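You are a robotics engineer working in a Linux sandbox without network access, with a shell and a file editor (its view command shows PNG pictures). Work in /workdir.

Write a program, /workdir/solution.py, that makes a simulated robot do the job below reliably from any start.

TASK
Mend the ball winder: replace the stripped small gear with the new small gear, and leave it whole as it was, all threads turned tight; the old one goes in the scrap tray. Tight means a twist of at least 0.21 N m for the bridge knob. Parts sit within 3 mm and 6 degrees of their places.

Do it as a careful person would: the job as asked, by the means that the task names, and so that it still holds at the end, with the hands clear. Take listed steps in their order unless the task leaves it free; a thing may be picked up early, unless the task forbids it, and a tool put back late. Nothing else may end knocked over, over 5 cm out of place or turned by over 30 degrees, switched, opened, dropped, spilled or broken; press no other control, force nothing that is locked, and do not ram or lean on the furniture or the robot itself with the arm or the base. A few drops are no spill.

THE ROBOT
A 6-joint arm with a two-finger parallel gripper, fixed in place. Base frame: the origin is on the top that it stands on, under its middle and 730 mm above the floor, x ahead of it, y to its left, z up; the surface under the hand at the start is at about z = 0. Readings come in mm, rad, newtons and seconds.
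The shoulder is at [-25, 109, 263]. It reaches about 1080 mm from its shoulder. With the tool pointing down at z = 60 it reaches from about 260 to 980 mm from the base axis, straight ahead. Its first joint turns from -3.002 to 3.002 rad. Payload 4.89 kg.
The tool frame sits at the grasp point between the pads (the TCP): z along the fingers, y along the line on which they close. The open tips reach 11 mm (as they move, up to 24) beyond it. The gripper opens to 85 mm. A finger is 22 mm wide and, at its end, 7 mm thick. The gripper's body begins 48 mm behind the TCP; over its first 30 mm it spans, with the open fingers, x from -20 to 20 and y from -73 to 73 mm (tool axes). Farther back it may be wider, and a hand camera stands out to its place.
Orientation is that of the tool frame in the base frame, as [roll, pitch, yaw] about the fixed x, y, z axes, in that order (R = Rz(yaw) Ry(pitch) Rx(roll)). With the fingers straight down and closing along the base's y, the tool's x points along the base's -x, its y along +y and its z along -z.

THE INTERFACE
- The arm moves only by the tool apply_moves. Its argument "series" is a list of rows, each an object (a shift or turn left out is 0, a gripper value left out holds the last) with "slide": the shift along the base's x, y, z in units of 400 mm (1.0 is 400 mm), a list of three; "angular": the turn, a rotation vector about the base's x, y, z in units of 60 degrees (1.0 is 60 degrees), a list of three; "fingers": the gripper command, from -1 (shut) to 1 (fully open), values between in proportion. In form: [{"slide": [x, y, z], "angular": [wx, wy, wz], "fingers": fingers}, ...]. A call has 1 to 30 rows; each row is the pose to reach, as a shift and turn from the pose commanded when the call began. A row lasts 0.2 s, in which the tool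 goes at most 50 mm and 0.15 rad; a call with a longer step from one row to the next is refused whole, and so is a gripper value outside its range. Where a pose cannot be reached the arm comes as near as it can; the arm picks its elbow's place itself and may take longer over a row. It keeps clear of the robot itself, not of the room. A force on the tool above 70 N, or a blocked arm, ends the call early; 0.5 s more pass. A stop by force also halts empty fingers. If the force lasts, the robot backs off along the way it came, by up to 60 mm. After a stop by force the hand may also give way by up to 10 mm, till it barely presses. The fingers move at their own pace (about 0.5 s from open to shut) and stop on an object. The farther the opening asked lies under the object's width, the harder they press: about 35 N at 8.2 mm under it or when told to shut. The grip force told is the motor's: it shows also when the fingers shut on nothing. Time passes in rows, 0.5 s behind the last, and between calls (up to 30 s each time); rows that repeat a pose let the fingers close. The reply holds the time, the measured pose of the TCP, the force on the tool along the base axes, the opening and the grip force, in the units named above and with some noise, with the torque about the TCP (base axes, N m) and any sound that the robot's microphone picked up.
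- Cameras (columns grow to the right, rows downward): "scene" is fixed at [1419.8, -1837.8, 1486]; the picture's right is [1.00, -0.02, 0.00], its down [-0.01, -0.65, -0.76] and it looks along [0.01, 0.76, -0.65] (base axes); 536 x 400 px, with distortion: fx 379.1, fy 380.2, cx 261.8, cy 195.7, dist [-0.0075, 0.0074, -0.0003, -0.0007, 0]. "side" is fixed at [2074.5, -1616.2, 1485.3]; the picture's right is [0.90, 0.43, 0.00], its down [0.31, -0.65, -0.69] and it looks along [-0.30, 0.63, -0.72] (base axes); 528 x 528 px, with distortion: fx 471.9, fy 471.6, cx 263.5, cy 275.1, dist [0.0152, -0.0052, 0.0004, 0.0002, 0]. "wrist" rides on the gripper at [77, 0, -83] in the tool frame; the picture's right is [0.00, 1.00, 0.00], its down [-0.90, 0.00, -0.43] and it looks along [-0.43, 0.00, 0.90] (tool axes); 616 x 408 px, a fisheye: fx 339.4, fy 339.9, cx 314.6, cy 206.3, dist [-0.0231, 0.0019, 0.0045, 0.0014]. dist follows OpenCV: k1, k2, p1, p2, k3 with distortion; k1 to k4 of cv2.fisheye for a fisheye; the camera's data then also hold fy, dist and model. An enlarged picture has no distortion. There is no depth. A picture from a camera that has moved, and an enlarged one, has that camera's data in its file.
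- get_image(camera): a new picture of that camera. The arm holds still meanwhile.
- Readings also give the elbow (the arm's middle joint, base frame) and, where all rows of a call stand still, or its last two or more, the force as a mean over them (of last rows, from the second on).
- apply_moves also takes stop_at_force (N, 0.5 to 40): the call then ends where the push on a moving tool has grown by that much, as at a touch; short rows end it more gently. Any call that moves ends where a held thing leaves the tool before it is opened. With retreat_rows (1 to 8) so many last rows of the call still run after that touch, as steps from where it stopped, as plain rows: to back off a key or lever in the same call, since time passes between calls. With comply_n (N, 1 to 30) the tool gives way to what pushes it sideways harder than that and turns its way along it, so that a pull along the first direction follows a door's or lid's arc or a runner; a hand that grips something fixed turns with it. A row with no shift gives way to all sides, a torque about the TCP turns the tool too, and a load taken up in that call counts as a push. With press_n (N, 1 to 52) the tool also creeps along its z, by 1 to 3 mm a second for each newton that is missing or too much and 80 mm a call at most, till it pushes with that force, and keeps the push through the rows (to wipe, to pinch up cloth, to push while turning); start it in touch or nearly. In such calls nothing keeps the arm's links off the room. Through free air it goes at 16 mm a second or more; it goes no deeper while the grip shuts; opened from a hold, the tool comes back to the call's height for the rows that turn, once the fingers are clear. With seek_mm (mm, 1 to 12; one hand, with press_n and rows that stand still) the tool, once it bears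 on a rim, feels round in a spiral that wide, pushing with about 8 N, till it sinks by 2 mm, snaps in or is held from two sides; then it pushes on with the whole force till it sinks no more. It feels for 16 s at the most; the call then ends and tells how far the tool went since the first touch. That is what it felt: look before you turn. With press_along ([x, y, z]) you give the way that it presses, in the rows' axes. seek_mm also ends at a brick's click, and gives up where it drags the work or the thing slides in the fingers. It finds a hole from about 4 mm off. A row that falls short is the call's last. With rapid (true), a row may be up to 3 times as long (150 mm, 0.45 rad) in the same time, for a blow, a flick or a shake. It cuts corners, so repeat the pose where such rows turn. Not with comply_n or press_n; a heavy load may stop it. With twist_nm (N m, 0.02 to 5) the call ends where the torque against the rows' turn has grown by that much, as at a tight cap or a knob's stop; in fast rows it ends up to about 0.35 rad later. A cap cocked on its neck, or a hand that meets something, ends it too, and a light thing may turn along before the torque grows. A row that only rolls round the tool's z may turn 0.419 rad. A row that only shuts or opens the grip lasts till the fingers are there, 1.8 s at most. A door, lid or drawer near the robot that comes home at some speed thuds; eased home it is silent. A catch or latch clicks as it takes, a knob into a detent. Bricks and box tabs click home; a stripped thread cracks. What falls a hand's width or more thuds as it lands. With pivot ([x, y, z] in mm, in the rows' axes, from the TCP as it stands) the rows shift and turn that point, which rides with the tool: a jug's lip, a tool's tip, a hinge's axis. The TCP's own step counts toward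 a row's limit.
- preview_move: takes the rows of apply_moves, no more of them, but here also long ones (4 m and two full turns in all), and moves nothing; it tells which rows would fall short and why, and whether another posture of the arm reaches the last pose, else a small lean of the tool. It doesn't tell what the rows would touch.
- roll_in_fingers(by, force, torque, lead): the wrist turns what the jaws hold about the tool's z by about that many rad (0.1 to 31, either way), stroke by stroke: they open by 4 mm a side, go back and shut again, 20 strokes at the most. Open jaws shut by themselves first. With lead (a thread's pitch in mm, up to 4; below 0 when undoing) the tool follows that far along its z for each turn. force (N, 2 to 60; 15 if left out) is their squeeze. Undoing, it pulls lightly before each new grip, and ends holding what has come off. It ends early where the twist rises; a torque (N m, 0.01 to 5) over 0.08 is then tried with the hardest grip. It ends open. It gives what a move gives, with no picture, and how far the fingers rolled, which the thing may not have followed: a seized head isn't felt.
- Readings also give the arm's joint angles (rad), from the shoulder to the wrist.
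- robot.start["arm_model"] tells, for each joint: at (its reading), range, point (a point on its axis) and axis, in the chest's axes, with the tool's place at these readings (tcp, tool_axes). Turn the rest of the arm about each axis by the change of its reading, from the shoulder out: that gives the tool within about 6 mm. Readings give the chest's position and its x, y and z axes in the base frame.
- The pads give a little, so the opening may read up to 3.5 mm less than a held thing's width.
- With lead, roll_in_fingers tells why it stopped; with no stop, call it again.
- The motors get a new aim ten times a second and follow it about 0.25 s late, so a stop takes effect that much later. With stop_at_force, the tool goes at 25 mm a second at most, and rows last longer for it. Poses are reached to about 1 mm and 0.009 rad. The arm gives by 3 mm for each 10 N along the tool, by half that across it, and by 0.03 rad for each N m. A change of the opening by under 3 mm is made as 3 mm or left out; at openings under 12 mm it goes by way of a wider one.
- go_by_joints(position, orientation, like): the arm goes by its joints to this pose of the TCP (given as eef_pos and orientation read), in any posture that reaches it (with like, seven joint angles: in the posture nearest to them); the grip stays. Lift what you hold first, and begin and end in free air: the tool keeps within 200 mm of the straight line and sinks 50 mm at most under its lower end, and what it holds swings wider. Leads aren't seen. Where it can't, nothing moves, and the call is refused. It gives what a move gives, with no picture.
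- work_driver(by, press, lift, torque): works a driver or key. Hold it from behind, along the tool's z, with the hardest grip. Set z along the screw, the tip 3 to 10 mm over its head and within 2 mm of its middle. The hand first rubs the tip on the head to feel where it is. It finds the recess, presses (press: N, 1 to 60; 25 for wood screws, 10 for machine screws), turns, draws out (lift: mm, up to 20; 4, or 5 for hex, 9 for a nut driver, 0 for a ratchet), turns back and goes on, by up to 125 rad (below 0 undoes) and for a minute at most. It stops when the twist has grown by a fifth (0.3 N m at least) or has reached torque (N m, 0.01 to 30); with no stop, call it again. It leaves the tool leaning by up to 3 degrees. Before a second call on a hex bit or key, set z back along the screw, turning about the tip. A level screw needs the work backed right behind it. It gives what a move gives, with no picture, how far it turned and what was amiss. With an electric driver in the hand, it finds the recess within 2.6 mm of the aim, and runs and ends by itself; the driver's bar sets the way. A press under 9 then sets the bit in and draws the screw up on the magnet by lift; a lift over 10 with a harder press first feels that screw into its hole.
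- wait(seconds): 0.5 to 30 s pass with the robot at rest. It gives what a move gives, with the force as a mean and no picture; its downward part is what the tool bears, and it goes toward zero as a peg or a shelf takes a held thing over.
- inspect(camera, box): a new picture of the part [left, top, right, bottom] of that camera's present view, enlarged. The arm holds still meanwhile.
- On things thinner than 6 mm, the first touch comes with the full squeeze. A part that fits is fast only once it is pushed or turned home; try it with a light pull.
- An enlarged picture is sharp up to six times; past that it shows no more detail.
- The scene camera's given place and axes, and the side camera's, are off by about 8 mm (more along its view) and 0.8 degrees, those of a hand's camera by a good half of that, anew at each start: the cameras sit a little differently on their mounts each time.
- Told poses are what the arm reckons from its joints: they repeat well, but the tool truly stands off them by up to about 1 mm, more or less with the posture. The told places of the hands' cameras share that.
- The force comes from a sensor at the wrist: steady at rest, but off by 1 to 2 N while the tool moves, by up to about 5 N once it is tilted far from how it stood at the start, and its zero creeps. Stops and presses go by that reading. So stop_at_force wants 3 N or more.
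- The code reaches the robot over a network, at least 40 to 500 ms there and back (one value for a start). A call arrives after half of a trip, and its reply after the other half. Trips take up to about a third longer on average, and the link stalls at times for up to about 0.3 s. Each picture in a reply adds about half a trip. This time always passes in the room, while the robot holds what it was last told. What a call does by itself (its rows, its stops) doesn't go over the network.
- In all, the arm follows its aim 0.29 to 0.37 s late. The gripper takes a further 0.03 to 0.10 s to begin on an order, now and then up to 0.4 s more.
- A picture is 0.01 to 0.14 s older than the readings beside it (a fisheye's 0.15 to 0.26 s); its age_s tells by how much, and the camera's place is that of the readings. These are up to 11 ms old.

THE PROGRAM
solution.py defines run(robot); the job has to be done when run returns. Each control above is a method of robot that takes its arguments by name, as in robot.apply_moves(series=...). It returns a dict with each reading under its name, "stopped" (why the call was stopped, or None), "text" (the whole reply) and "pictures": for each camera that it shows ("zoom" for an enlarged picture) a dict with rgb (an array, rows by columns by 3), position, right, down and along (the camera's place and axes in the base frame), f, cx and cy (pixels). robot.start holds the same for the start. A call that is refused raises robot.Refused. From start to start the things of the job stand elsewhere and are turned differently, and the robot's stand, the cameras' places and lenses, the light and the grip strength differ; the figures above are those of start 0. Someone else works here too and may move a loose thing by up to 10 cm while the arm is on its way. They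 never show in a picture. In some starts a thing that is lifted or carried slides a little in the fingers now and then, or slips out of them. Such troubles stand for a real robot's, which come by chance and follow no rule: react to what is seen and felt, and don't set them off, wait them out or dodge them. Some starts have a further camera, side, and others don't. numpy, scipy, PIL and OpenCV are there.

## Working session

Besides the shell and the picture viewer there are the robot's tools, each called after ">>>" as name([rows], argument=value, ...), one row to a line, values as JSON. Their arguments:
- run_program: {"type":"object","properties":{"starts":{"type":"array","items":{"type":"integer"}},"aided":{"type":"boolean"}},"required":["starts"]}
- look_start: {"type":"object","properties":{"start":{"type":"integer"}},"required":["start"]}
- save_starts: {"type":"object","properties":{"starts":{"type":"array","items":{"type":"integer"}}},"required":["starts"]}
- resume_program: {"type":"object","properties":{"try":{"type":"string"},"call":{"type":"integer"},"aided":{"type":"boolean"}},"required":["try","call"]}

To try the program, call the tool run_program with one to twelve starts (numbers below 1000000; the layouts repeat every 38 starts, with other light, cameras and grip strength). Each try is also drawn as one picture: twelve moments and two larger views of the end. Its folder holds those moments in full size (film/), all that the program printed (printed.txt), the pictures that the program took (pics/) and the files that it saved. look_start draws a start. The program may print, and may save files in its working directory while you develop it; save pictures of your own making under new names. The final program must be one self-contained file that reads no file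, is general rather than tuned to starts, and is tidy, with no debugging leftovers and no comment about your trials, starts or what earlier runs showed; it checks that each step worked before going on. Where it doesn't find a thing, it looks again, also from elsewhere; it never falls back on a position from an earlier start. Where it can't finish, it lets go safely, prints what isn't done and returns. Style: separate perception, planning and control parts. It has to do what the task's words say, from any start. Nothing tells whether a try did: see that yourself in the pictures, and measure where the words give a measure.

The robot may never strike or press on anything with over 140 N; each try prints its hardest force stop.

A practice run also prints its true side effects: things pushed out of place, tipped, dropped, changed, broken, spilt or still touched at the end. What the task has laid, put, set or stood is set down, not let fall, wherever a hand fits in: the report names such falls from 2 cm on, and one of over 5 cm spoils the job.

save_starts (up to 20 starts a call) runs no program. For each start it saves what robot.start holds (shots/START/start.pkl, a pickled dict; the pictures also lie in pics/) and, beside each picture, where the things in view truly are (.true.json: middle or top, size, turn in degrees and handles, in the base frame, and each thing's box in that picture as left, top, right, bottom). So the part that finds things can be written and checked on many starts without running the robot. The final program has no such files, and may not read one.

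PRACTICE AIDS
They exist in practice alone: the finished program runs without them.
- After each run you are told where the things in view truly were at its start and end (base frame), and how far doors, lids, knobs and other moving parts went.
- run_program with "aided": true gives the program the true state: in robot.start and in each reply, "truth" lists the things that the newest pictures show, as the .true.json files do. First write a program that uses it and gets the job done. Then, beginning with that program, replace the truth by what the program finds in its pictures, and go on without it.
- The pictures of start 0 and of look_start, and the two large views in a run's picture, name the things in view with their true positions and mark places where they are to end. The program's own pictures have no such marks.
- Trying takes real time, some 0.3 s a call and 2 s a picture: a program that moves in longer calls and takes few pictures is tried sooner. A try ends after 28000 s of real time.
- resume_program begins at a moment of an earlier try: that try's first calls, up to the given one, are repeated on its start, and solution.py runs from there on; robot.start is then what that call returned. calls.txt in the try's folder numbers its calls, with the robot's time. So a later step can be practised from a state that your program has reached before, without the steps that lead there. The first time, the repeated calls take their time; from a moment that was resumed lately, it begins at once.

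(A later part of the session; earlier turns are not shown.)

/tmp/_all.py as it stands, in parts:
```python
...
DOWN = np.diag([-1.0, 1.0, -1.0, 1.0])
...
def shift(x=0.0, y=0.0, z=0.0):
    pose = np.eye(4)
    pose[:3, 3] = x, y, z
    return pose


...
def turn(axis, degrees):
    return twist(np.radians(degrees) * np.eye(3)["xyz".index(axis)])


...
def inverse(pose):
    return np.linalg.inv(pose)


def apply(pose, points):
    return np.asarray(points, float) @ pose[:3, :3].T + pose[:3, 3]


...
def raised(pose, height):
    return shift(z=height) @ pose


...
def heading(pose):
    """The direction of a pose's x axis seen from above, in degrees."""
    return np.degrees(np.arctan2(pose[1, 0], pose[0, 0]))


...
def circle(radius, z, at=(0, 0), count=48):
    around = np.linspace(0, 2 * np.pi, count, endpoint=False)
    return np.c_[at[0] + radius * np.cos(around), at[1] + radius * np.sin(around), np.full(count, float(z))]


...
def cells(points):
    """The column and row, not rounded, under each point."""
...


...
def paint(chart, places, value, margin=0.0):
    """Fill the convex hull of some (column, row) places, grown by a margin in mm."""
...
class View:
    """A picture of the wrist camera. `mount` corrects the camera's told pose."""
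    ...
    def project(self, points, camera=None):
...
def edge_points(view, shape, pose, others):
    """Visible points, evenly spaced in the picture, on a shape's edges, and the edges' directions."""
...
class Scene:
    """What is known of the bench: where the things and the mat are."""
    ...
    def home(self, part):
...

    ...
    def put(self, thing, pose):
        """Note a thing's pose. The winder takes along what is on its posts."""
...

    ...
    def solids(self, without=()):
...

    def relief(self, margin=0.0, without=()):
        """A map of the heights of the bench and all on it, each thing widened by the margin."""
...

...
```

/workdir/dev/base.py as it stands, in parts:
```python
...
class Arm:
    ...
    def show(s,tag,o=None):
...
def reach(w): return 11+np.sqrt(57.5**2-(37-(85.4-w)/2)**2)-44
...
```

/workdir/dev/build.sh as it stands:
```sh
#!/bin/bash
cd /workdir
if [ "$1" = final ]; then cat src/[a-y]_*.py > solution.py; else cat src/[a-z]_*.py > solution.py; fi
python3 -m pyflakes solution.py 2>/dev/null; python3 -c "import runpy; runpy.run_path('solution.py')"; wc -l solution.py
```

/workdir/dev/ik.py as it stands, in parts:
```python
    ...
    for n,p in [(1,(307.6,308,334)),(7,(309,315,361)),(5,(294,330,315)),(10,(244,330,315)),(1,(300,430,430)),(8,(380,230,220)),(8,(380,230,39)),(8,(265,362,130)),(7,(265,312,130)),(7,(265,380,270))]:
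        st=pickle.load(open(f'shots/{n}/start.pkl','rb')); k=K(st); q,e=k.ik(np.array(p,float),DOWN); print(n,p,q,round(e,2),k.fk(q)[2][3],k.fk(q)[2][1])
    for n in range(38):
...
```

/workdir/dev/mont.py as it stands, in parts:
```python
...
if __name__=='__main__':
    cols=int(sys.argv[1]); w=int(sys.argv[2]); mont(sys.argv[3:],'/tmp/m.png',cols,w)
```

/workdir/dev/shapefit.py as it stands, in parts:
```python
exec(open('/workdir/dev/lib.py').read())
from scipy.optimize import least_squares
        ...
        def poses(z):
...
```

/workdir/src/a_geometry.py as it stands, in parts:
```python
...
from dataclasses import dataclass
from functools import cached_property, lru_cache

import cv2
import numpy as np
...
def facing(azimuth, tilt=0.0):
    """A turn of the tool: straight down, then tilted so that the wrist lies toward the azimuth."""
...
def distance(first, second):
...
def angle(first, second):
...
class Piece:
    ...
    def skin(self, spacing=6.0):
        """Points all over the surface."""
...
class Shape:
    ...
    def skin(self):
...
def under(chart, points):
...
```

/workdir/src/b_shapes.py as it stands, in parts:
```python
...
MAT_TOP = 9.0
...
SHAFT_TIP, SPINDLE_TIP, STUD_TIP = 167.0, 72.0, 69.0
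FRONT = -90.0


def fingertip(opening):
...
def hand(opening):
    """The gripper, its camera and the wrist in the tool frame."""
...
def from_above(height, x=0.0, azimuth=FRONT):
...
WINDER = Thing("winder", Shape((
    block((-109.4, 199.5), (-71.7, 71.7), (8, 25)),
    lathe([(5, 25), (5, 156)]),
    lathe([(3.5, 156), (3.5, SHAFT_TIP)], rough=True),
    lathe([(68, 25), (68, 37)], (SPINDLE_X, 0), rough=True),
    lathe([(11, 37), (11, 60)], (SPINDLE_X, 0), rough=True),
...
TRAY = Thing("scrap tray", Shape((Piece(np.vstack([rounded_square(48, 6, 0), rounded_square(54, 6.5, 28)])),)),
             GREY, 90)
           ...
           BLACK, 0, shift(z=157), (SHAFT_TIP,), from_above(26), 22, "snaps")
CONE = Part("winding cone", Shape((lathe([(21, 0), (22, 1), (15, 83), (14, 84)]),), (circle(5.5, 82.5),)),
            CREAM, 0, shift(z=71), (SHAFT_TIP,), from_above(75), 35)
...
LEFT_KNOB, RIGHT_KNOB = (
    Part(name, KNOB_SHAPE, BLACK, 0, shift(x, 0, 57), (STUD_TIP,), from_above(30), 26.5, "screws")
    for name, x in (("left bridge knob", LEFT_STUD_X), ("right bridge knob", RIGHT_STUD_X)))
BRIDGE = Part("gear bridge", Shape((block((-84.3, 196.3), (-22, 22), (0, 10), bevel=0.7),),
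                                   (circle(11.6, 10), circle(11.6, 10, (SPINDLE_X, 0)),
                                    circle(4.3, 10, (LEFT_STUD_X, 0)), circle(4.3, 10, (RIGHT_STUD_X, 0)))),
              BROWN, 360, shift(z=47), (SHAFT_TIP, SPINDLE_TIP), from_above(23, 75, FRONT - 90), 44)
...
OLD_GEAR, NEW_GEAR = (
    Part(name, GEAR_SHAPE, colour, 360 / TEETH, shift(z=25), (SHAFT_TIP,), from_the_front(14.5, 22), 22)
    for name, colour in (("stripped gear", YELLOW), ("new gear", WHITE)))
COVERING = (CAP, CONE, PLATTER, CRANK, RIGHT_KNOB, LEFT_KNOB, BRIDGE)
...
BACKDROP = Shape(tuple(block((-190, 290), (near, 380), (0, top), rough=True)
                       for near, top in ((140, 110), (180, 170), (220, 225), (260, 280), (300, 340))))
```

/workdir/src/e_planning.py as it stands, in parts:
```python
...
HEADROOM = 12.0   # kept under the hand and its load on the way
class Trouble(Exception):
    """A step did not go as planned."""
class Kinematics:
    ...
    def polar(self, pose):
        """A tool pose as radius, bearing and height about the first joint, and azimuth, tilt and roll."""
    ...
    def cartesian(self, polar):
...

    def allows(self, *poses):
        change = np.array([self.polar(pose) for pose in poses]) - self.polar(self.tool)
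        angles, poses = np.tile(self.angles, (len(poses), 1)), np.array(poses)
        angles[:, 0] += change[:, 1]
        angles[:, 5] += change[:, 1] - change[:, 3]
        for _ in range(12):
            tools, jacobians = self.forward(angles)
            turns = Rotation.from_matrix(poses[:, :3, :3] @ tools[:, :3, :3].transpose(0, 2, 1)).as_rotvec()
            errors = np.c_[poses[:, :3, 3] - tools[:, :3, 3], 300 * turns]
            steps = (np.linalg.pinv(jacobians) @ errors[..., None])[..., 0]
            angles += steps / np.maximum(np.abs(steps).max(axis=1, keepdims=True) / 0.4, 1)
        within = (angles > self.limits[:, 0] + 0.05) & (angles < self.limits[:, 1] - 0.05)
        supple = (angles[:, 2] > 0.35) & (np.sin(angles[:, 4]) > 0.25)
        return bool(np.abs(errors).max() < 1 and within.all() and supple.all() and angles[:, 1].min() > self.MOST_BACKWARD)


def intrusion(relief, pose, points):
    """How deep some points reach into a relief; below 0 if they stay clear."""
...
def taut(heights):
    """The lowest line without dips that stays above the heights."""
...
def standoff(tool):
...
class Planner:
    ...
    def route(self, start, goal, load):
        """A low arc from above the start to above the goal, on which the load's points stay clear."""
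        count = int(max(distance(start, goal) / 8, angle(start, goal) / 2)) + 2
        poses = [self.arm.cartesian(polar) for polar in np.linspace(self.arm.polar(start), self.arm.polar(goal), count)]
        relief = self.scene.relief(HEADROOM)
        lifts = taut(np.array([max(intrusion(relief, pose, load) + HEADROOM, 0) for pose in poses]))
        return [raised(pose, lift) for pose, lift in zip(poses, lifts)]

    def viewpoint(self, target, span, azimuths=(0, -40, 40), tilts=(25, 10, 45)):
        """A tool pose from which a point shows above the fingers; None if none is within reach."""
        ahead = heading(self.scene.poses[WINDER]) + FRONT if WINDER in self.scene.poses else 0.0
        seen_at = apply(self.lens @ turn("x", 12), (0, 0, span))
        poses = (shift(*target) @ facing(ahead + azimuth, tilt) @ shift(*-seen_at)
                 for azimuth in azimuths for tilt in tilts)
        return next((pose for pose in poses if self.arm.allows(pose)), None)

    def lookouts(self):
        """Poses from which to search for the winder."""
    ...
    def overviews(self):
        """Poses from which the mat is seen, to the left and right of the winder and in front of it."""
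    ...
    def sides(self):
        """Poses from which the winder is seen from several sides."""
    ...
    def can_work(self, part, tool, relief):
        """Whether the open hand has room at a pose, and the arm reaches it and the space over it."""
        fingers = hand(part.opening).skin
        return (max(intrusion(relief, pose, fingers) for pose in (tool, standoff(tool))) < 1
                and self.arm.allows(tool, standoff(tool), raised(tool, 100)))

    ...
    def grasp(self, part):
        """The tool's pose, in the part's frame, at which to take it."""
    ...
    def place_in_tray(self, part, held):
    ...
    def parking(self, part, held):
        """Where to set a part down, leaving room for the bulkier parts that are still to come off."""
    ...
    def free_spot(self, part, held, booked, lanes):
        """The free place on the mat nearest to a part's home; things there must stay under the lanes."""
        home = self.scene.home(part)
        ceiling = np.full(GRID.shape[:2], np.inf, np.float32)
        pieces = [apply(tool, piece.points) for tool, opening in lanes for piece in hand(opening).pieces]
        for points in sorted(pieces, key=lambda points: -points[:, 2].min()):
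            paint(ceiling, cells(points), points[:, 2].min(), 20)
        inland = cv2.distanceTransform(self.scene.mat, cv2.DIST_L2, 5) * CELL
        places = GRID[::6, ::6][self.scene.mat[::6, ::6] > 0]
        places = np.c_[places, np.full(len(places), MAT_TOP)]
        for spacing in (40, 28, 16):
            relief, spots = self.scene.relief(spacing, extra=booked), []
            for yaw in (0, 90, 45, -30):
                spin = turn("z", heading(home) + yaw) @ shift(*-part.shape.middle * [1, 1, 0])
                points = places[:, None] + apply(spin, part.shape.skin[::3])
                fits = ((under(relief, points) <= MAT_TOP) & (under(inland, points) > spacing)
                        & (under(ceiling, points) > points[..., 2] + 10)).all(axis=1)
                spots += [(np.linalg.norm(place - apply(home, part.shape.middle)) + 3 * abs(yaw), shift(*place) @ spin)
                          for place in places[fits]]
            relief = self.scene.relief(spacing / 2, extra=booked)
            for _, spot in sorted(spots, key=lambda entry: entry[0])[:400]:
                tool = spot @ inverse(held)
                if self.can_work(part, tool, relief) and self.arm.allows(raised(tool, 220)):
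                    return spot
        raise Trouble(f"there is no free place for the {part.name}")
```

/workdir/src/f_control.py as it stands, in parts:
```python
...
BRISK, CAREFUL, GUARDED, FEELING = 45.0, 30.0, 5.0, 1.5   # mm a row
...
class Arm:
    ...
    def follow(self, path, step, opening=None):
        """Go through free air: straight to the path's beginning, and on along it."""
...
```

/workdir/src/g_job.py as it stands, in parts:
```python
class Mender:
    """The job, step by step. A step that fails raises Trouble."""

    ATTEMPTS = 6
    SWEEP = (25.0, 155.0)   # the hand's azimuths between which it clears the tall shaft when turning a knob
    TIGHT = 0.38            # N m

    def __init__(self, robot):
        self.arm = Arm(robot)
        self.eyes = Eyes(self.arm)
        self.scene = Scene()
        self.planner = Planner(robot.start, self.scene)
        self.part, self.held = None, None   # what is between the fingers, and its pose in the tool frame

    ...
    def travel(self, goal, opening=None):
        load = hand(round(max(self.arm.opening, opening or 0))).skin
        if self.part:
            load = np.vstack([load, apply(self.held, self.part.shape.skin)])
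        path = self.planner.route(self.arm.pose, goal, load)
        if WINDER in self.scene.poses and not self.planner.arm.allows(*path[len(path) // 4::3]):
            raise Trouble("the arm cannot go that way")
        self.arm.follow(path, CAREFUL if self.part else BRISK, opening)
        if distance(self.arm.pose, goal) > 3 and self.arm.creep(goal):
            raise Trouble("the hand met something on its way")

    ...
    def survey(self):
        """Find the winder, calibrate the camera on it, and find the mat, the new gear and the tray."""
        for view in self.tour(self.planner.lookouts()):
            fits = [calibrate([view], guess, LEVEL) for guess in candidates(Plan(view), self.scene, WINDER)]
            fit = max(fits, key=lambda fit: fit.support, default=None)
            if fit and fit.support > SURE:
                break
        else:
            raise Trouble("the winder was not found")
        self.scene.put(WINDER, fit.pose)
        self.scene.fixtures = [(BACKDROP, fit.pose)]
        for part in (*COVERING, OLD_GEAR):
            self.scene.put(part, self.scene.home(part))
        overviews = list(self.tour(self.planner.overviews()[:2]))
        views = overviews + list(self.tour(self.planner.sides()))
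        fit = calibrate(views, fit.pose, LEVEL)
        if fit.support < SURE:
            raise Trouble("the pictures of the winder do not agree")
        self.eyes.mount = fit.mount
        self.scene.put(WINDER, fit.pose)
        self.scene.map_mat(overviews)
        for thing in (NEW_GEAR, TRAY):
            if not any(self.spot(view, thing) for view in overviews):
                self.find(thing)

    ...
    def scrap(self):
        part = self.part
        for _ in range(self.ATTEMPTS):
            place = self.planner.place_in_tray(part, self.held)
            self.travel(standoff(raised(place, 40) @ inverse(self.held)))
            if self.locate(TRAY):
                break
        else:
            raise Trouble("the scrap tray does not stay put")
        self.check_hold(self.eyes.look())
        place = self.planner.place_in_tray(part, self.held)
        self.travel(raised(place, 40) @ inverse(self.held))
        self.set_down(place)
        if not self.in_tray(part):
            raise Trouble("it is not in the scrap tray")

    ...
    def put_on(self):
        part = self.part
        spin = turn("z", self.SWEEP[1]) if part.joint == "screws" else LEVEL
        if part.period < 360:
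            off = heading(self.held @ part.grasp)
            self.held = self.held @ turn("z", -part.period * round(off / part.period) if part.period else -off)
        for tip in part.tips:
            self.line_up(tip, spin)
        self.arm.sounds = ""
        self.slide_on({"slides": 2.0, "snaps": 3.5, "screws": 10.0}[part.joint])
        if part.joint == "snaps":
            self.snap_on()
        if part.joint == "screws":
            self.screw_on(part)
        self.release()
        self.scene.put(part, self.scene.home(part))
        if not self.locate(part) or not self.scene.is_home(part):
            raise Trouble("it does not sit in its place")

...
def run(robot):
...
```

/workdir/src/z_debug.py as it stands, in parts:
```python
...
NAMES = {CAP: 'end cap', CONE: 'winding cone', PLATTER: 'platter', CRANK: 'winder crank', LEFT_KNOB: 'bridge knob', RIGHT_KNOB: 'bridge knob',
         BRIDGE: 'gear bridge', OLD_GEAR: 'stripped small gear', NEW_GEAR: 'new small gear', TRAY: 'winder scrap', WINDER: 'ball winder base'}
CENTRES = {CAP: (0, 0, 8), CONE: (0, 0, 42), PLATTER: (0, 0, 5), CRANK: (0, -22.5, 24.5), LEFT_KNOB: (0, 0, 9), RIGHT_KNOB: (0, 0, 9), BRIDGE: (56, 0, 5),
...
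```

```bash
cd /workdir; python3 - <<'E'
s=open('src/g_job.py').read()
s=s.replace("heading(self.held @ part.grasp)","heading(part.grasp @ self.held)")
s=s.replace("    SWEEP = (25.0, 155.0)   # the hand's azimuths between which it clears the tall shaft when turning a knob\n","")
s=s.replace("    TIGHT = 0.38            # N m","    TIGHT = 0.38   # N m")
s=s.replace('turn("z", self.SWEEP[1]) if','turn("z", np.ptp(SWEEP)) if').replace("self.SWEEP","SWEEP")
open('src/g_job.py','w').write(s)
s=open('src/b_shapes.py').read()
s=s.replace("FRONT = -90.0\n","FRONT = -90.0\nSWEEP = (25.0, 155.0)   # the azimuths, from the front, between which a hand on a knob clears the tall shaft\n")
s=s.replace('(STUD_TIP,), from_above(30), 26.5, "screws")','(STUD_TIP,), from_above(30, 0, FRONT + SWEEP[0]), 26.5, "screws")')
open('src/b_shapes.py','w').write(s)
E
cat > dev/lib.py <<'E'
import glob,pickle,sys,time
_src=''.join(open(f).read() for f in sorted(glob.glob('/workdir/src/[a-y]_*.py')))
open('/tmp/_all.py','w').write(_src)
exec(compile(_src,'/tmp/_all.py','exec'))
np.set_printoptions(precision=2,suppress=True,linewidth=200)
THINGS={t.name:t for t in (WINDER,TRAY,*COVERING,OLD_GEAR,NEW_GEAR)}
def load(f,mount=None):
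    d=pickle.load(open(f,'rb'))
    if f.endswith('.pkl'):
        T=shift(*d['eef']); T[:3,:3]=d['R']; v=View(d,T,d['width'],np.eye(4) if mount is None else mount)
    else:
        c=d['told']; P=dict(rgb=cv2.imdecode(d['jpg'],1),position=c[:3,3],right=c[:3,0],down=c[:3,1],along=c[:3,2],f=d['focal'][0],fy=d['focal'][1],cx=d['centre'][0],cy=d['centre'][1],dist=d['fisheye'],model='fisheye' if d['fisheye'] else None)
        v=View(P,d['tool'],d['opening'],d['mount'] if mount is None else mount)
        sc=v.scene=Scene(); sc.poses={THINGS[n]:p for n,p in d['poses'].items()}; sc.fixtures=[(BACKDROP,p) for p in d['fixtures']]
        v.part=THINGS.get(d['part']); v.held=d['held']
        if WINDER in sc.poses: paint(sc.mat,cells(apply(sc.fixtures[0][1] if sc.fixtures else sc.poses[WINDER],[(x,y,0) for x in (-390,490) for y in (-210,120)])),1)
    v.truth=d.get('truth'); v.name=f; v.extra=d; return v
def six(T): return np.r_[T[:3,3],np.degrees(Rotation.from_matrix(T[:3,:3]).as_rotvec())]
def overlay(v,items,k=2,others=()):
    im=cv2.resize(v.rgb,None,fx=k,fy=k,interpolation=cv2.INTER_CUBIC)
    for i,(s,p) in enumerate(items):
        if all(pc.rough for pc in s.pieces) and not s.marks: continue
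        pts,_=edge_points(v,s,p,[*items[:i],*items[i+1:],*others])
        for q in v.project(apply(p,pts)): cv2.circle(im,tuple(np.int32(((q+.5)*k-.5)*16)),12,(0,255,255),-1,cv2.LINE_AA,4)
    return im
def save(ims,cols=2,out='/tmp/m.png'):
    h=max(i.shape[0] for i in ims); w=max(i.shape[1] for i in ims); rows=(len(ims)+cols-1)//cols
    M=np.zeros((h*rows,w*cols,3),np.uint8)
    for n,i in enumerate(ims): M[n//cols*h:n//cols*h+i.shape[0],n%cols*w:n%cols*w+i.shape[1]]=i
    cv2.imwrite(out,M[:,:,::-1])
def true(v,name): return [t for t in v.truth or [] if t['name']==name]
def label(im,t):
    im=np.ascontiguousarray(im); cv2.putText(im,t,(3,14),0,.5,(255,255,0),1); return im
E
cat > dev/show.py <<'E'
# usage: show.py rundir n1 n2 ... ; shows the saved views with the believed poses
exec(open('/workdir/dev/lib.py').read())
ims=[]
for a in sys.argv[1:]:
    if not a.isdigit(): run=glob.glob(f'/workdir/runs/{a}')[0]; continue
    v=load(f'{run}/v_{int(a):04d}.pk'); items=v.scene.solids()+([(v.part.shape,v.tool@v.held)] if v.part else [])
    im=overlay(v,items,k=1) if v.fisheye else cv2.resize(overlay(v,items,k=1),(408,408),interpolation=cv2.INTER_AREA)
    ims.append(label(im,run.split('/')[-1]+' '+a))
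save(ims,min(3,len(ims)))
E
cat > /tmp/v.py <<'E'
exec(open('/workdir/dev/lib.py').read())
import json
ims=[]
for n in range(38):
    T={}
    for f in glob.glob(f'shots/{n}/pics/*.true.json'):
        d=json.load(open(f))
        for t in (d if isinstance(d,list) else d.get('things',d)): T.setdefault(t['name'],t)
    st=pickle.load(open(f'shots/{n}/start.pkl','rb')); sc=Scene(); pl=Planner(st,sc)
    lo=[p is not None for p in pl.lookouts()]
    c=T['winding cone']['centre']; W=shift(c[0],c[1],9)@turn('z',90); sc.put(WINDER,W); sc.fixtures=[(BACKDROP,W)]
    for p in (*COVERING,OLD_GEAR): sc.put(p,sc.home(p))
    paint(sc.mat,cells(apply(W,[(x,y,0) for x in (-388,488) for y in (-208,118)])),1)
    g=T['new small gear']['centre']; sc.put(NEW_GEAR,shift(g[0],g[1],9)@turn('z',90))
    t=T.get('scrap tray') or T.get('winder scrap') or dict(top=[c[0]+105,c[1]+340],yaw=90); q=t.get('centre') or t['top']; sc.put(TRAY,shift(q[0],q[1],9)@turn('z',t['yaw']))
    t0=time.time(); out=[]
    try:
        for p in COVERING:
            spot=pl.parking(p,inverse(p.grasp))
            load_=np.vstack([hand(round(p.width)).skin,apply(inverse(p.grasp),p.shape.skin)])
            a=raised(sc.home(p),p.tips[0]+12-p.home[2,3])@p.grasp
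            del sc.poses[p]
            path=pl.route(a,raised(spot,15)@p.grasp,load_)
            if not pl.arm.allows(*path): out.append('ROUTE '+p.name)
            sc.put(p,spot)
        out.append(round(heading(pl.place_in_tray(OLD_GEAR,inverse(OLD_GEAR.grasp)))-90)); out.append(round(heading(pl.grasp(NEW_GEAR)@DOWN)+90))
    except Trouble as e: out.append(e)
    print(n,sum(lo),[p is not None for p in pl.overviews()+pl.sides()].count(False),'%.1fs'%(time.time()-t0),out)
    R=sc.relief()[530:1000,530:770].T; ims.append(label(cv2.applyColorMap(np.uint8(np.clip(np.sqrt(R)*22,0,255)),cv2.COLORMAP_VIRIDIS)[:,:,::-1],str(n)))
save(ims[:24],4)
E
python3 /tmp/v.py
```

```text
0 4 0 6.6s [-16, 0]
1 4 0 4.0s [0, 0]
2 4 0 14.9s [-33, 0]
3 4 0 9.8s [-16, 0]
4 4 0 4.5s [-16, 0]
5 4 0 7.6s [-33, 0]
6 4 0 3.3s [-33, 0]
7 4 0 4.7s [-16, 0]
8 4 0 6.5s [-16, 0]
9 4 0 8.4s [-16, 0]
10 4 0 17.0s [-33, 0]
11 4 0 4.3s [-16, 0]
12 4 0 7.1s [0, 0]
13 4 0 13.5s [-16, 0]
14 4 0 6.2s [-33, 0]
15 4 0 10.1s [-16, 0]
16 4 0 11.2s [-16, 0]
17 4 0 6.1s [-33, 0]
18 4 0 13.9s [-33, 0]
19 4 0 10.2s [-16, 0]
20 4 0 11.1s [-16, 0]
21 4 0 1.3s [Trouble('there is no free place for the gear bridge')]
22 4 0 11.5s [-16, 0]
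23 4 0 1.1s [Trouble('there is no free place for the gear bridge')]
24 4 0 5.6s [-16, 0]
25 4 0 7.0s [-16, 0]
26 4 0 3.4s [-16, 0]
27 4 0 6.9s [-16, 0]
28 4 0 8.2s [-16, 0]
29 4 0 9.4s [-16, 0]
30 4 0 11.4s [-33, 0]
31 4 0 8.2s [-16, 0]
32 4 0 10.2s [-16, 0]
33 4 0 6.1s [-16, 0]
34 4 0 6.3s [-16, 0]
35 4 0 10.6s [-16, 0]
36 4 0 9.9s [-16, 0]
37 4 0 10.5s [-16, 0]
```

View /tmp/m.png

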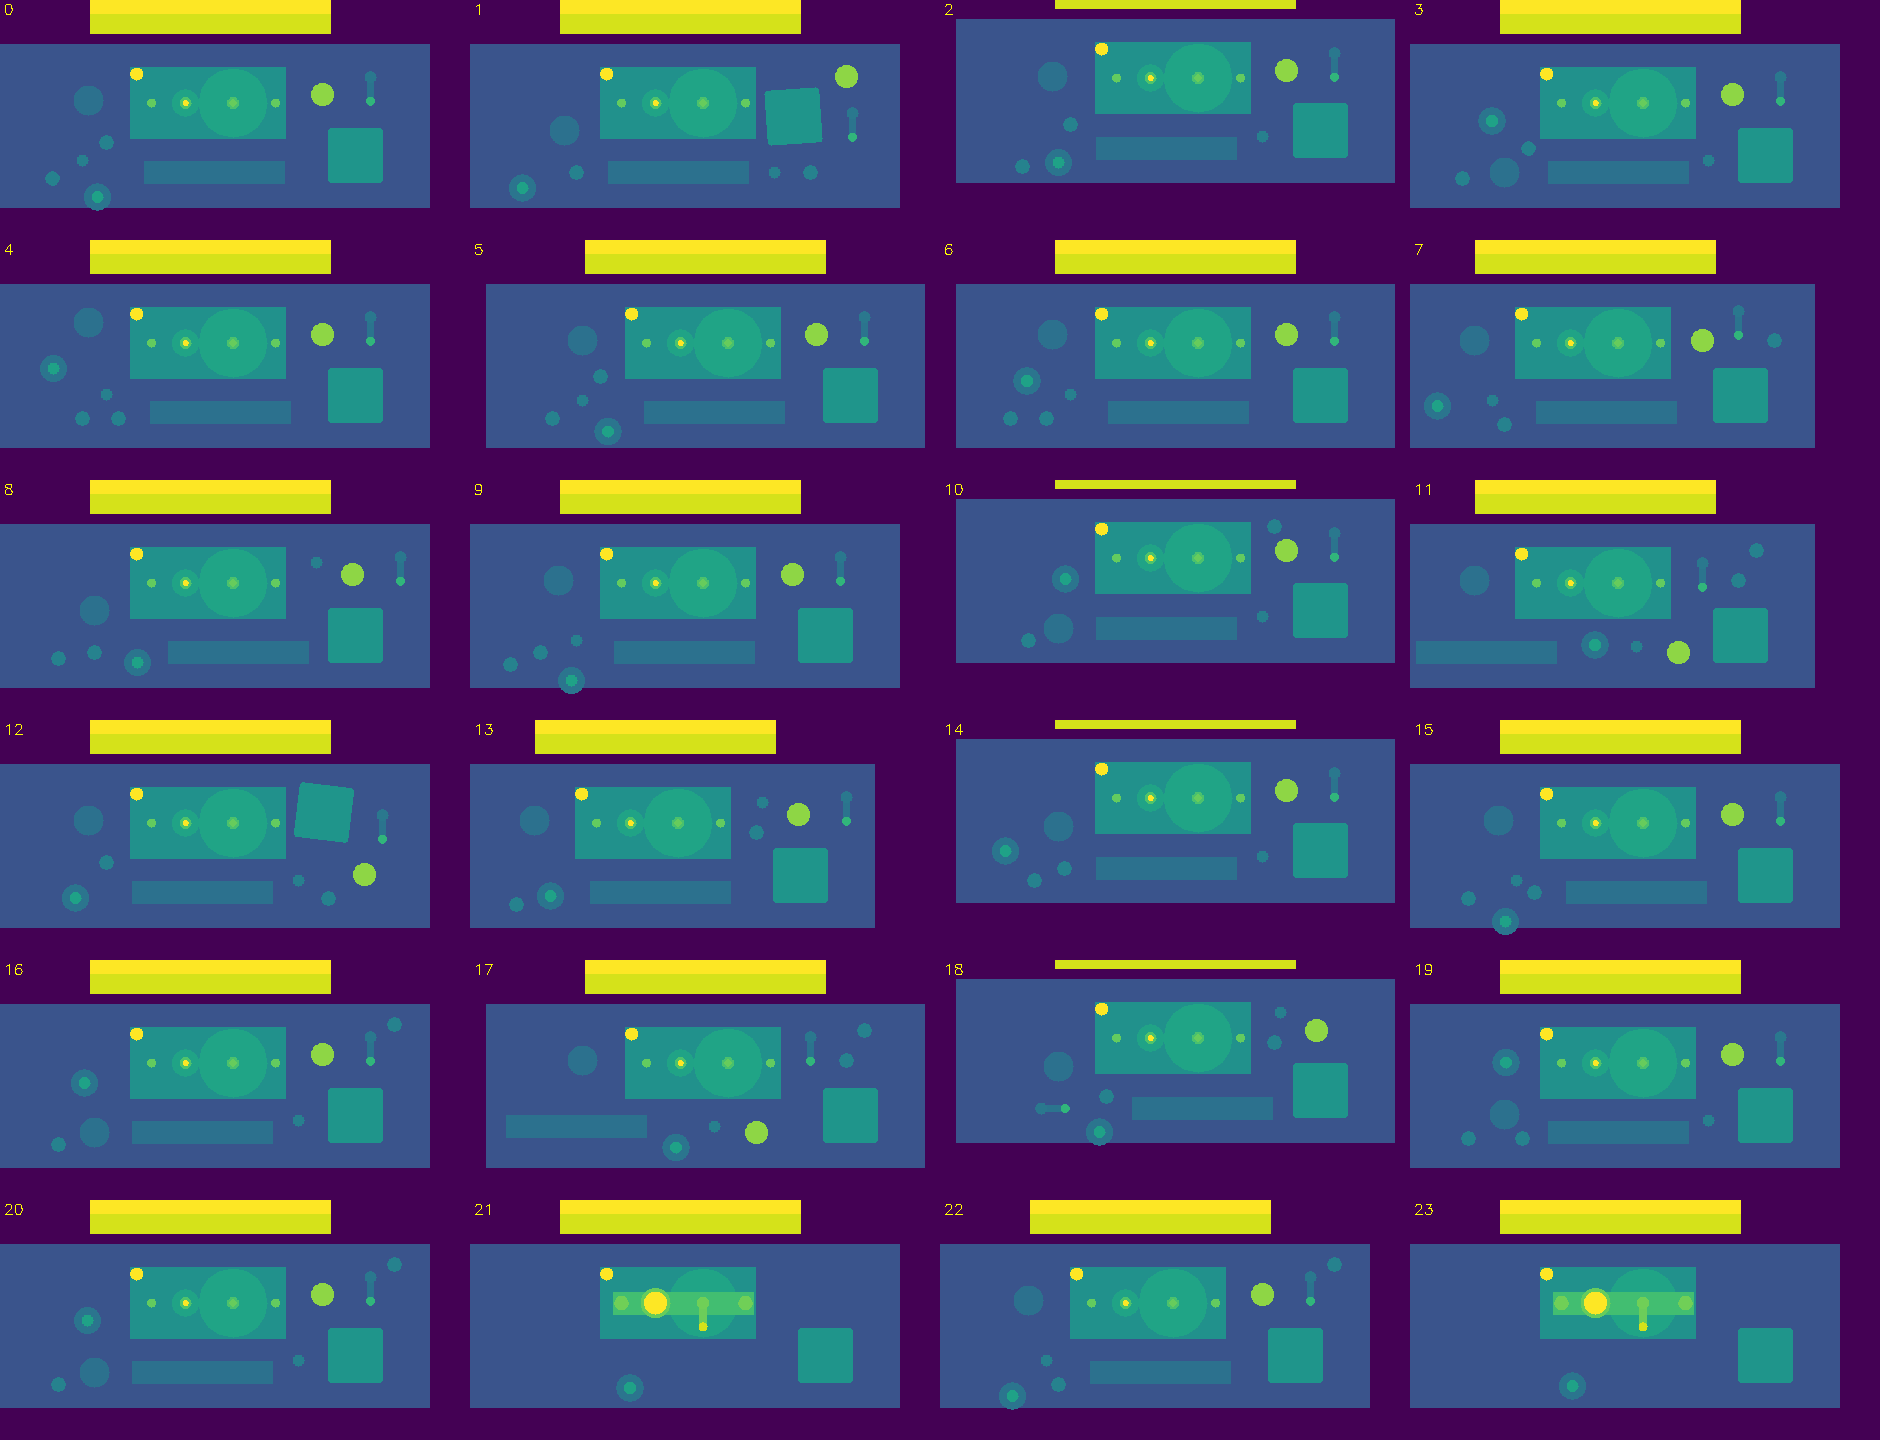

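```bash
cd /workdir; python3 - <<'E'
s=open('src/e_planning.py').read()
s=s.replace('''    def allows(self, *poses):
''','''    def reaches(self, poses):
        """For each pose, whether it is within easy reach."""
''')
s=s.replace('''        return bool(np.abs(errors).max() < 1 and within.all() and supple.all() and angles[:, 1].min() > self.MOST_BACKWARD)
''','''        return (np.abs(errors).max(axis=1) < 1) & within.all(axis=1) & supple & (angles[:, 1] > self.MOST_BACKWARD)
''')
a=s.index("        count = int(max(distance(start, goal) / 8"); b=s.index("    def viewpoint")
s=s[:a]+'''        count = int(max(distance(start, goal) / 8, angle(start, goal) / 2)) + 2
        relief = self.scene.relief(HEADROOM)
        for bulge in (0, 60, 120):
            polars = np.linspace(self.arm.polar(start), self.arm.polar(goal), count)
            polars[:, 0] += bulge * np.sin(np.linspace(0, np.pi, count))
            poses = [self.arm.cartesian(polar) for polar in polars]
            lifts = taut(np.array([max(intrusion(relief, pose, load) + HEADROOM, 0) for pose in poses]))
            path = [raised(pose, lift) for pose, lift in zip(poses, lifts)]
            easy = self.arm.reaches(path)
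            if easy[easy.argmax():].all():
                return path
        raise Trouble("the arm finds no way there")

'''+s[b:]
s=s.replace('''        poses = (shift(*target) @ facing(ahead + azimuth, tilt) @ shift(*-seen_at)
                 for azimuth in azimuths for tilt in tilts)
        return next((pose for pose in poses if self.arm.allows(pose)), None)''','''        poses = [shift(*target) @ facing(ahead + azimuth, tilt) @ shift(*-seen_at)
                 for azimuth in azimuths for tilt in tilts]
        return next(compress(poses, self.arm.reaches(poses)), None)''')
s=s.replace("and self.arm.allows(tool, standoff(tool), raised(tool, 100)))","and self.arm.reaches([tool, standoff(tool), raised(tool, 100)]).all())")
a=s.index("        for spacing in (40, 28, 16):"); b=s.index('        raise Trouble(f"there is no free place')
s=s[:a]+'''        for spacing in (40, 28, 18, 10):
            relief, spots = self.scene.relief(spacing, extra=booked), []
            for yaw in (0, 15, -15, 30, 45, 60, 90) if part is BRIDGE else (0, -40, 40, 90):
                spin = turn("z", heading(home) + yaw) @ shift(*-part.shape.middle * [1, 1, 0])
                points = places[:, None] + apply(spin, part.shape.skin[::3])
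                fits = ((under(relief, points) <= MAT_TOP) & (under(inland, points) > 0.8 * spacing)
                        & (under(ceiling, points) > points[..., 2] + 10)).all(axis=1)
                spots += [(np.linalg.norm(place - apply(home, part.shape.middle)) + 3 * abs(yaw), shift(*place) @ spin)
                          for place in places[fits]]
            spots = [spot for _, spot in sorted(spots, key=lambda entry: entry[0])[:500]]
            if spots:
                easy = self.arm.reaches([raised(spot, 170) @ inverse(held) for spot in spots])
                relief = self.scene.relief(spacing / 2, extra=booked)
                for spot in compress(spots, easy):
                    if self.can_work(part, spot @ inverse(held), relief):
                        return spot
'''+s[b:]
open('src/e_planning.py','w').write(s)
s=open('src/a_geometry.py').read()
s=s.replace("from functools import cached_property, lru_cache\n","from functools import cached_property, lru_cache\nfrom itertools import compress\n")
open('src/a_geometry.py','w').write(s)
s=open('src/g_job.py').read()
s=s.replace('''        path = self.planner.route(self.arm.pose, goal, load)
        if WINDER in self.scene.poses and not self.planner.arm.allows(*path[len(path) // 4::3]):
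            raise Trouble("the arm cannot go that way")
        self.arm.follow(path, CAREFUL if self.part else BRISK, opening)''','''        self.arm.follow(self.planner.route(self.arm.pose, goal, load), CAREFUL if self.part else BRISK, opening)''')
open('src/g_job.py','w').write(s)
E
sed -i 's/            if not pl.arm.allows(\*path): out.append(.ROUTE .+p.name)/            pass/; s/save(ims\[:24\],4)/save(ims[20:36],4)/' /tmp/v.py; cp /tmp/v.py dev/plantest.py; python3 /tmp/v.py | tr '\n' ';'; dev/build.sh
```

```text
0 4 0 5.6s [-16, 0];1 4 0 5.6s [0, 0];2 4 0 5.6s [-33, 0];3 4 0 5.0s [-16, 0];4 4 0 4.7s [-16, 0];5 4 0 4.9s [-33, 0];6 4 0 4.9s [-33, 0];7 4 0 5.1s [-16, 0];8 4 0 7.8s [-16, 0];9 4 0 5.0s [-16, 0];10 4 0 5.3s [-33, 0];11 4 0 5.3s [-16, 0];12 4 0 5.0s [0, 0];13 4 0 5.7s [-16, 0];14 4 0 5.4s [-33, 0];15 4 0 5.2s [-16, 0];16 4 0 4.9s [-16, 0];17 4 0 8.2s [-33, 0];18 4 0 5.4s [-33, 0];19 4 0 5.2s [-16, 0];20 4 0 5.0s [-16, 0];21 4 0 10.5s [-16, 0];22 4 0 5.4s [-16, 0];23 4 0 10.6s [-16, 0];24 4 0 7.6s [-16, 0];25 4 0 10.9s [-16, 0];26 4 0 5.0s [-16, 0];27 4 0 10.8s [-16, 0];28 4 0 5.3s [-16, 0];29 4 0 5.3s [-16, 0];30 4 0 5.2s [-33, 0];31 4 0 5.4s [-16, 0];32 4 0 6.7s [-16, 0];33 4 0 7.8s [-16, 0];34 4 0 4.8s [-16, 0];35 4 0 5.1s [-16, 0];36 4 0 4.9s [-16, 0];37 4 0 5.4s [-16, 0];1439 solution.py
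```

>>> run_program(starts=[0,2,21], aided=true)

```text
start 0: the program ran to its end; ended at 375 s after 216 calls; force stops 0; side effects: none; picture: runs/022_start0/film.png
truly, at the start (base frame, mm): wooden gear middle [265.0, 525.0, 58.0], turned 90.0 degrees; new small gear middle [453.0, 254.0, 27.0], turned -142.0 degrees; gear bridge middle [265.0, 486.0, 61.0], turned 90.0 degrees; platter middle [265.0, 430.0, 75.0], turned 90.0 degrees; winding cone middle [265.0, 430.0, 122.0], turned 90.0 degrees; bridge knob middle [265.0, 362.0, 75.0], turned 90.0 degrees; bridge knob middle [265.0, 610.0, 75.0], turned 90.0 degrees; winder crank middle [288.0, 525.0, 95.0], turned 90.0 degrees; end cap middle [265.0, 430.0, 174.0], turned 90.0 degrees; stripped small gear middle [265.0, 430.0, 52.0], turned 90.0 degrees; winder scrap top [370.0, 770.0, 13.0], turned 90.0 degrees; ball winder base middle [265.0, 475.0, 93.0], turned 90.0 degrees; ball winder kit board middle [310.0, 480.0, 5.0], turned 90.0 degrees; ball winder leaflet middle [7.0, 480.0, 213.0], turned 90.0 degrees
truly, at the end (base frame, mm): wooden gear middle [265.0, 525.0, 58.0], turned 90.0 degrees; new small gear middle [453.0, 254.0, 27.0], turned -142.0 degrees; gear bridge middle [265.0, 486.0, 61.0], turned 90.0 degrees; platter middle [265.0, 429.0, 75.0], turned 90.0 degrees; winding cone middle [266.0, 482.0, 99.0], turned -172.0 degrees; bridge knob middle [265.0, 362.0, 75.0], turned 90.0 degrees; bridge knob middle [265.0, 610.0, 75.0], turned 90.0 degrees; winder crank middle [288.0, 525.0, 95.0], turned 90.0 degrees; stripped small gear middle [265.0, 430.0, 52.0], turned 90.0 degrees; winder scrap top [370.0, 770.0, 13.0], turned 90.0 degrees; ball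 winder base middle [265.0, 475.0, 93.0], turned 90.0 degrees; ball winder kit board middle [310.0, 480.0, 5.0], turned 90.0 degrees; ball winder leaflet middle [7.0, 480.0, 213.0], turned 90.0 degrees; scrap tray middle [370.0, 770.0, 23.0], turned 90.0 degrees
winding cone: it slipped from the fingers
winding cone: the winding cone was not found
winding cone: the winding cone was not found
winding cone: the winding cone was not found
winding cone: the winding cone was not found
winding cone: the winding cone was not found
Not done: the winding cone could not be moved.

start 2: the program ran to its end; ended at 205 s after 106 calls; force stops 0; side effects: none; picture: runs/022_start2/film.png
truly, at the start (base frame, mm): wooden gear middle [215.0, 575.0, 58.0], turned 90.0 degrees; new small gear middle [384.0, 296.0, 27.0], turned -14.0 degrees; gear bridge middle [215.0, 536.0, 61.0], turned 90.0 degrees; platter middle [215.0, 480.0, 75.0], turned 90.0 degrees; winding cone middle [215.0, 480.0, 122.0], turned 90.0 degrees; bridge knob middle [215.0, 412.0, 75.0], turned 90.0 degrees; winder crank middle [238.0, 575.0, 95.0], turned 90.0 degrees; end cap middle [215.0, 480.0, 174.0], turned 90.0 degrees; stripped small gear middle [215.0, 480.0, 52.0], turned 90.0 degrees; ball winder leaflet middle [-43.0, 530.0, 213.0], turned 90.0 degrees
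truly, at the end (base frame, mm): wooden gear middle [215.0, 575.0, 58.0], turned 90.0 degrees; new small gear middle [384.0, 296.0, 27.0], turned -14.0 degrees; gear bridge middle [215.0, 536.0, 61.0], turned 90.0 degrees; platter middle [212.0, 284.0, 14.0], turned 90.0 degrees; winding cone middle [200.0, 752.0, 51.0], turned 90.0 degrees; bridge knob middle [215.0, 412.0, 75.0], turned 90.0 degrees; bridge knob middle [215.0, 660.0, 75.0], turned 90.0 degrees; winder crank middle [362.0, 597.0, 19.0], turned -50.0 degrees; end cap middle [332.0, 704.0, 17.0], turned 90.0 degrees; stripped small gear middle [215.0, 480.0, 52.0], turned 90.0 degrees; winder scrap top [320.0, 820.0, 13.0], turned 90.0 degrees; ball winder base middle [215.0, 525.0, 93.0], turned 90.0 degrees; ball winder kit board middle [260.0, 530.0, 5.0], turned 90.0 degrees; ball winder leaflet middle [-43.0, 530.0, 213.0], turned 90.0 degrees; scrap tray middle [320.0, 820.0, 23.0], turned 90.0 degrees
crank: it does not come off
crank: it slipped from the fingers
crank: the hand has no room to take it
crank: the hand has no room to take it
crank: the hand has no room to take it
crank: the hand has no room to take it
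Not done: the crank could not be moved.

start 21: the program ran to its end; ended at 652 s after 321 calls; force stops 0; side effects: winder bridge is still touched; picture: runs/022_start21/film.png
truly, at the start (base frame, mm): wooden gear middle [265.0, 525.0, 58.0], turned 90.0 degrees; new small gear middle [435.0, 379.0, 27.0], turned 24.0 degrees; gear bridge middle [265.0, 486.0, 61.0], turned 90.0 degrees; platter middle [265.0, 430.0, 75.0], turned 90.0 degrees; winding cone middle [265.0, 430.0, 122.0], turned 90.0 degrees; bridge knob middle [265.0, 362.0, 75.0], turned 90.0 degrees; bridge knob middle [265.0, 610.0, 75.0], turned 90.0 degrees; winder crank middle [288.0, 525.0, 95.0], turned 90.0 degrees; end cap middle [265.0, 430.0, 174.0], turned 90.0 degrees; stripped small gear middle [265.0, 430.0, 52.0], turned 90.0 degrees; winder scrap top [370.0, 770.0, 13.0], turned 90.0 degrees; ball winder base middle [265.0, 475.0, 93.0], turned 90.0 degrees; ball winder kit board middle [310.0, 480.0, 5.0], turned 90.0 degrees; ball winder leaflet middle [7.0, 480.0, 213.0], turned 90.0 degrees; scrap tray middle [370.0, 770.0, 23.0], turned 90.0 degrees
truly, at the end (base frame, mm): wooden gear middle [265.0, 524.0, 58.0], turned 90.0 degrees; new small gear middle [439.0, 378.0, 27.0], turned 23.0 degrees; gear bridge middle [405.0, 437.0, 31.0], turned -89.0 degrees; platter middle [320.0, 247.0, 14.0], turned 88.0 degrees; winding cone middle [248.0, 704.0, 51.0], turned 90.0 degrees; winder crank middle [237.0, 799.0, 33.0], turned 89.0 degrees; end cap middle [392.0, 656.0, 17.0], turned 90.0 degrees; stripped small gear middle [265.0, 429.0, 52.0], turned 90.0 degrees; winder scrap top [370.0, 770.0, 13.0], turned 90.0 degrees; ball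 winder kit board middle [310.0, 480.0, 5.0], turned 90.0 degrees; ball winder base middle [265.0, 474.0, 93.0], turned 90.0 degrees; scrap tray middle [370.0, 770.0, 23.0], turned 90.0 degrees; bearing knob middle [188.0, 450.0, -214.0], turned 90.0 degrees; bearing knob middle [188.0, 390.0, -214.0], turned 90.0 degrees; bearing knob middle [188.0, 330.0, -214.0], turned 90.0 degrees; packer brush middle [115.0, 593.0, -193.0], turned 90.0 degrees
crank: it does not come off
gear bridge: it did not come to stand where expected
gear bridge: it did not come to stand where expected
gear bridge: it did not come to stand where expected
gear bridge: it did not come to stand where expected
gear bridge: it did not come to stand where expected
gear bridge: it did not come to stand where expected
Not done: the gear bridge could not be moved.
```

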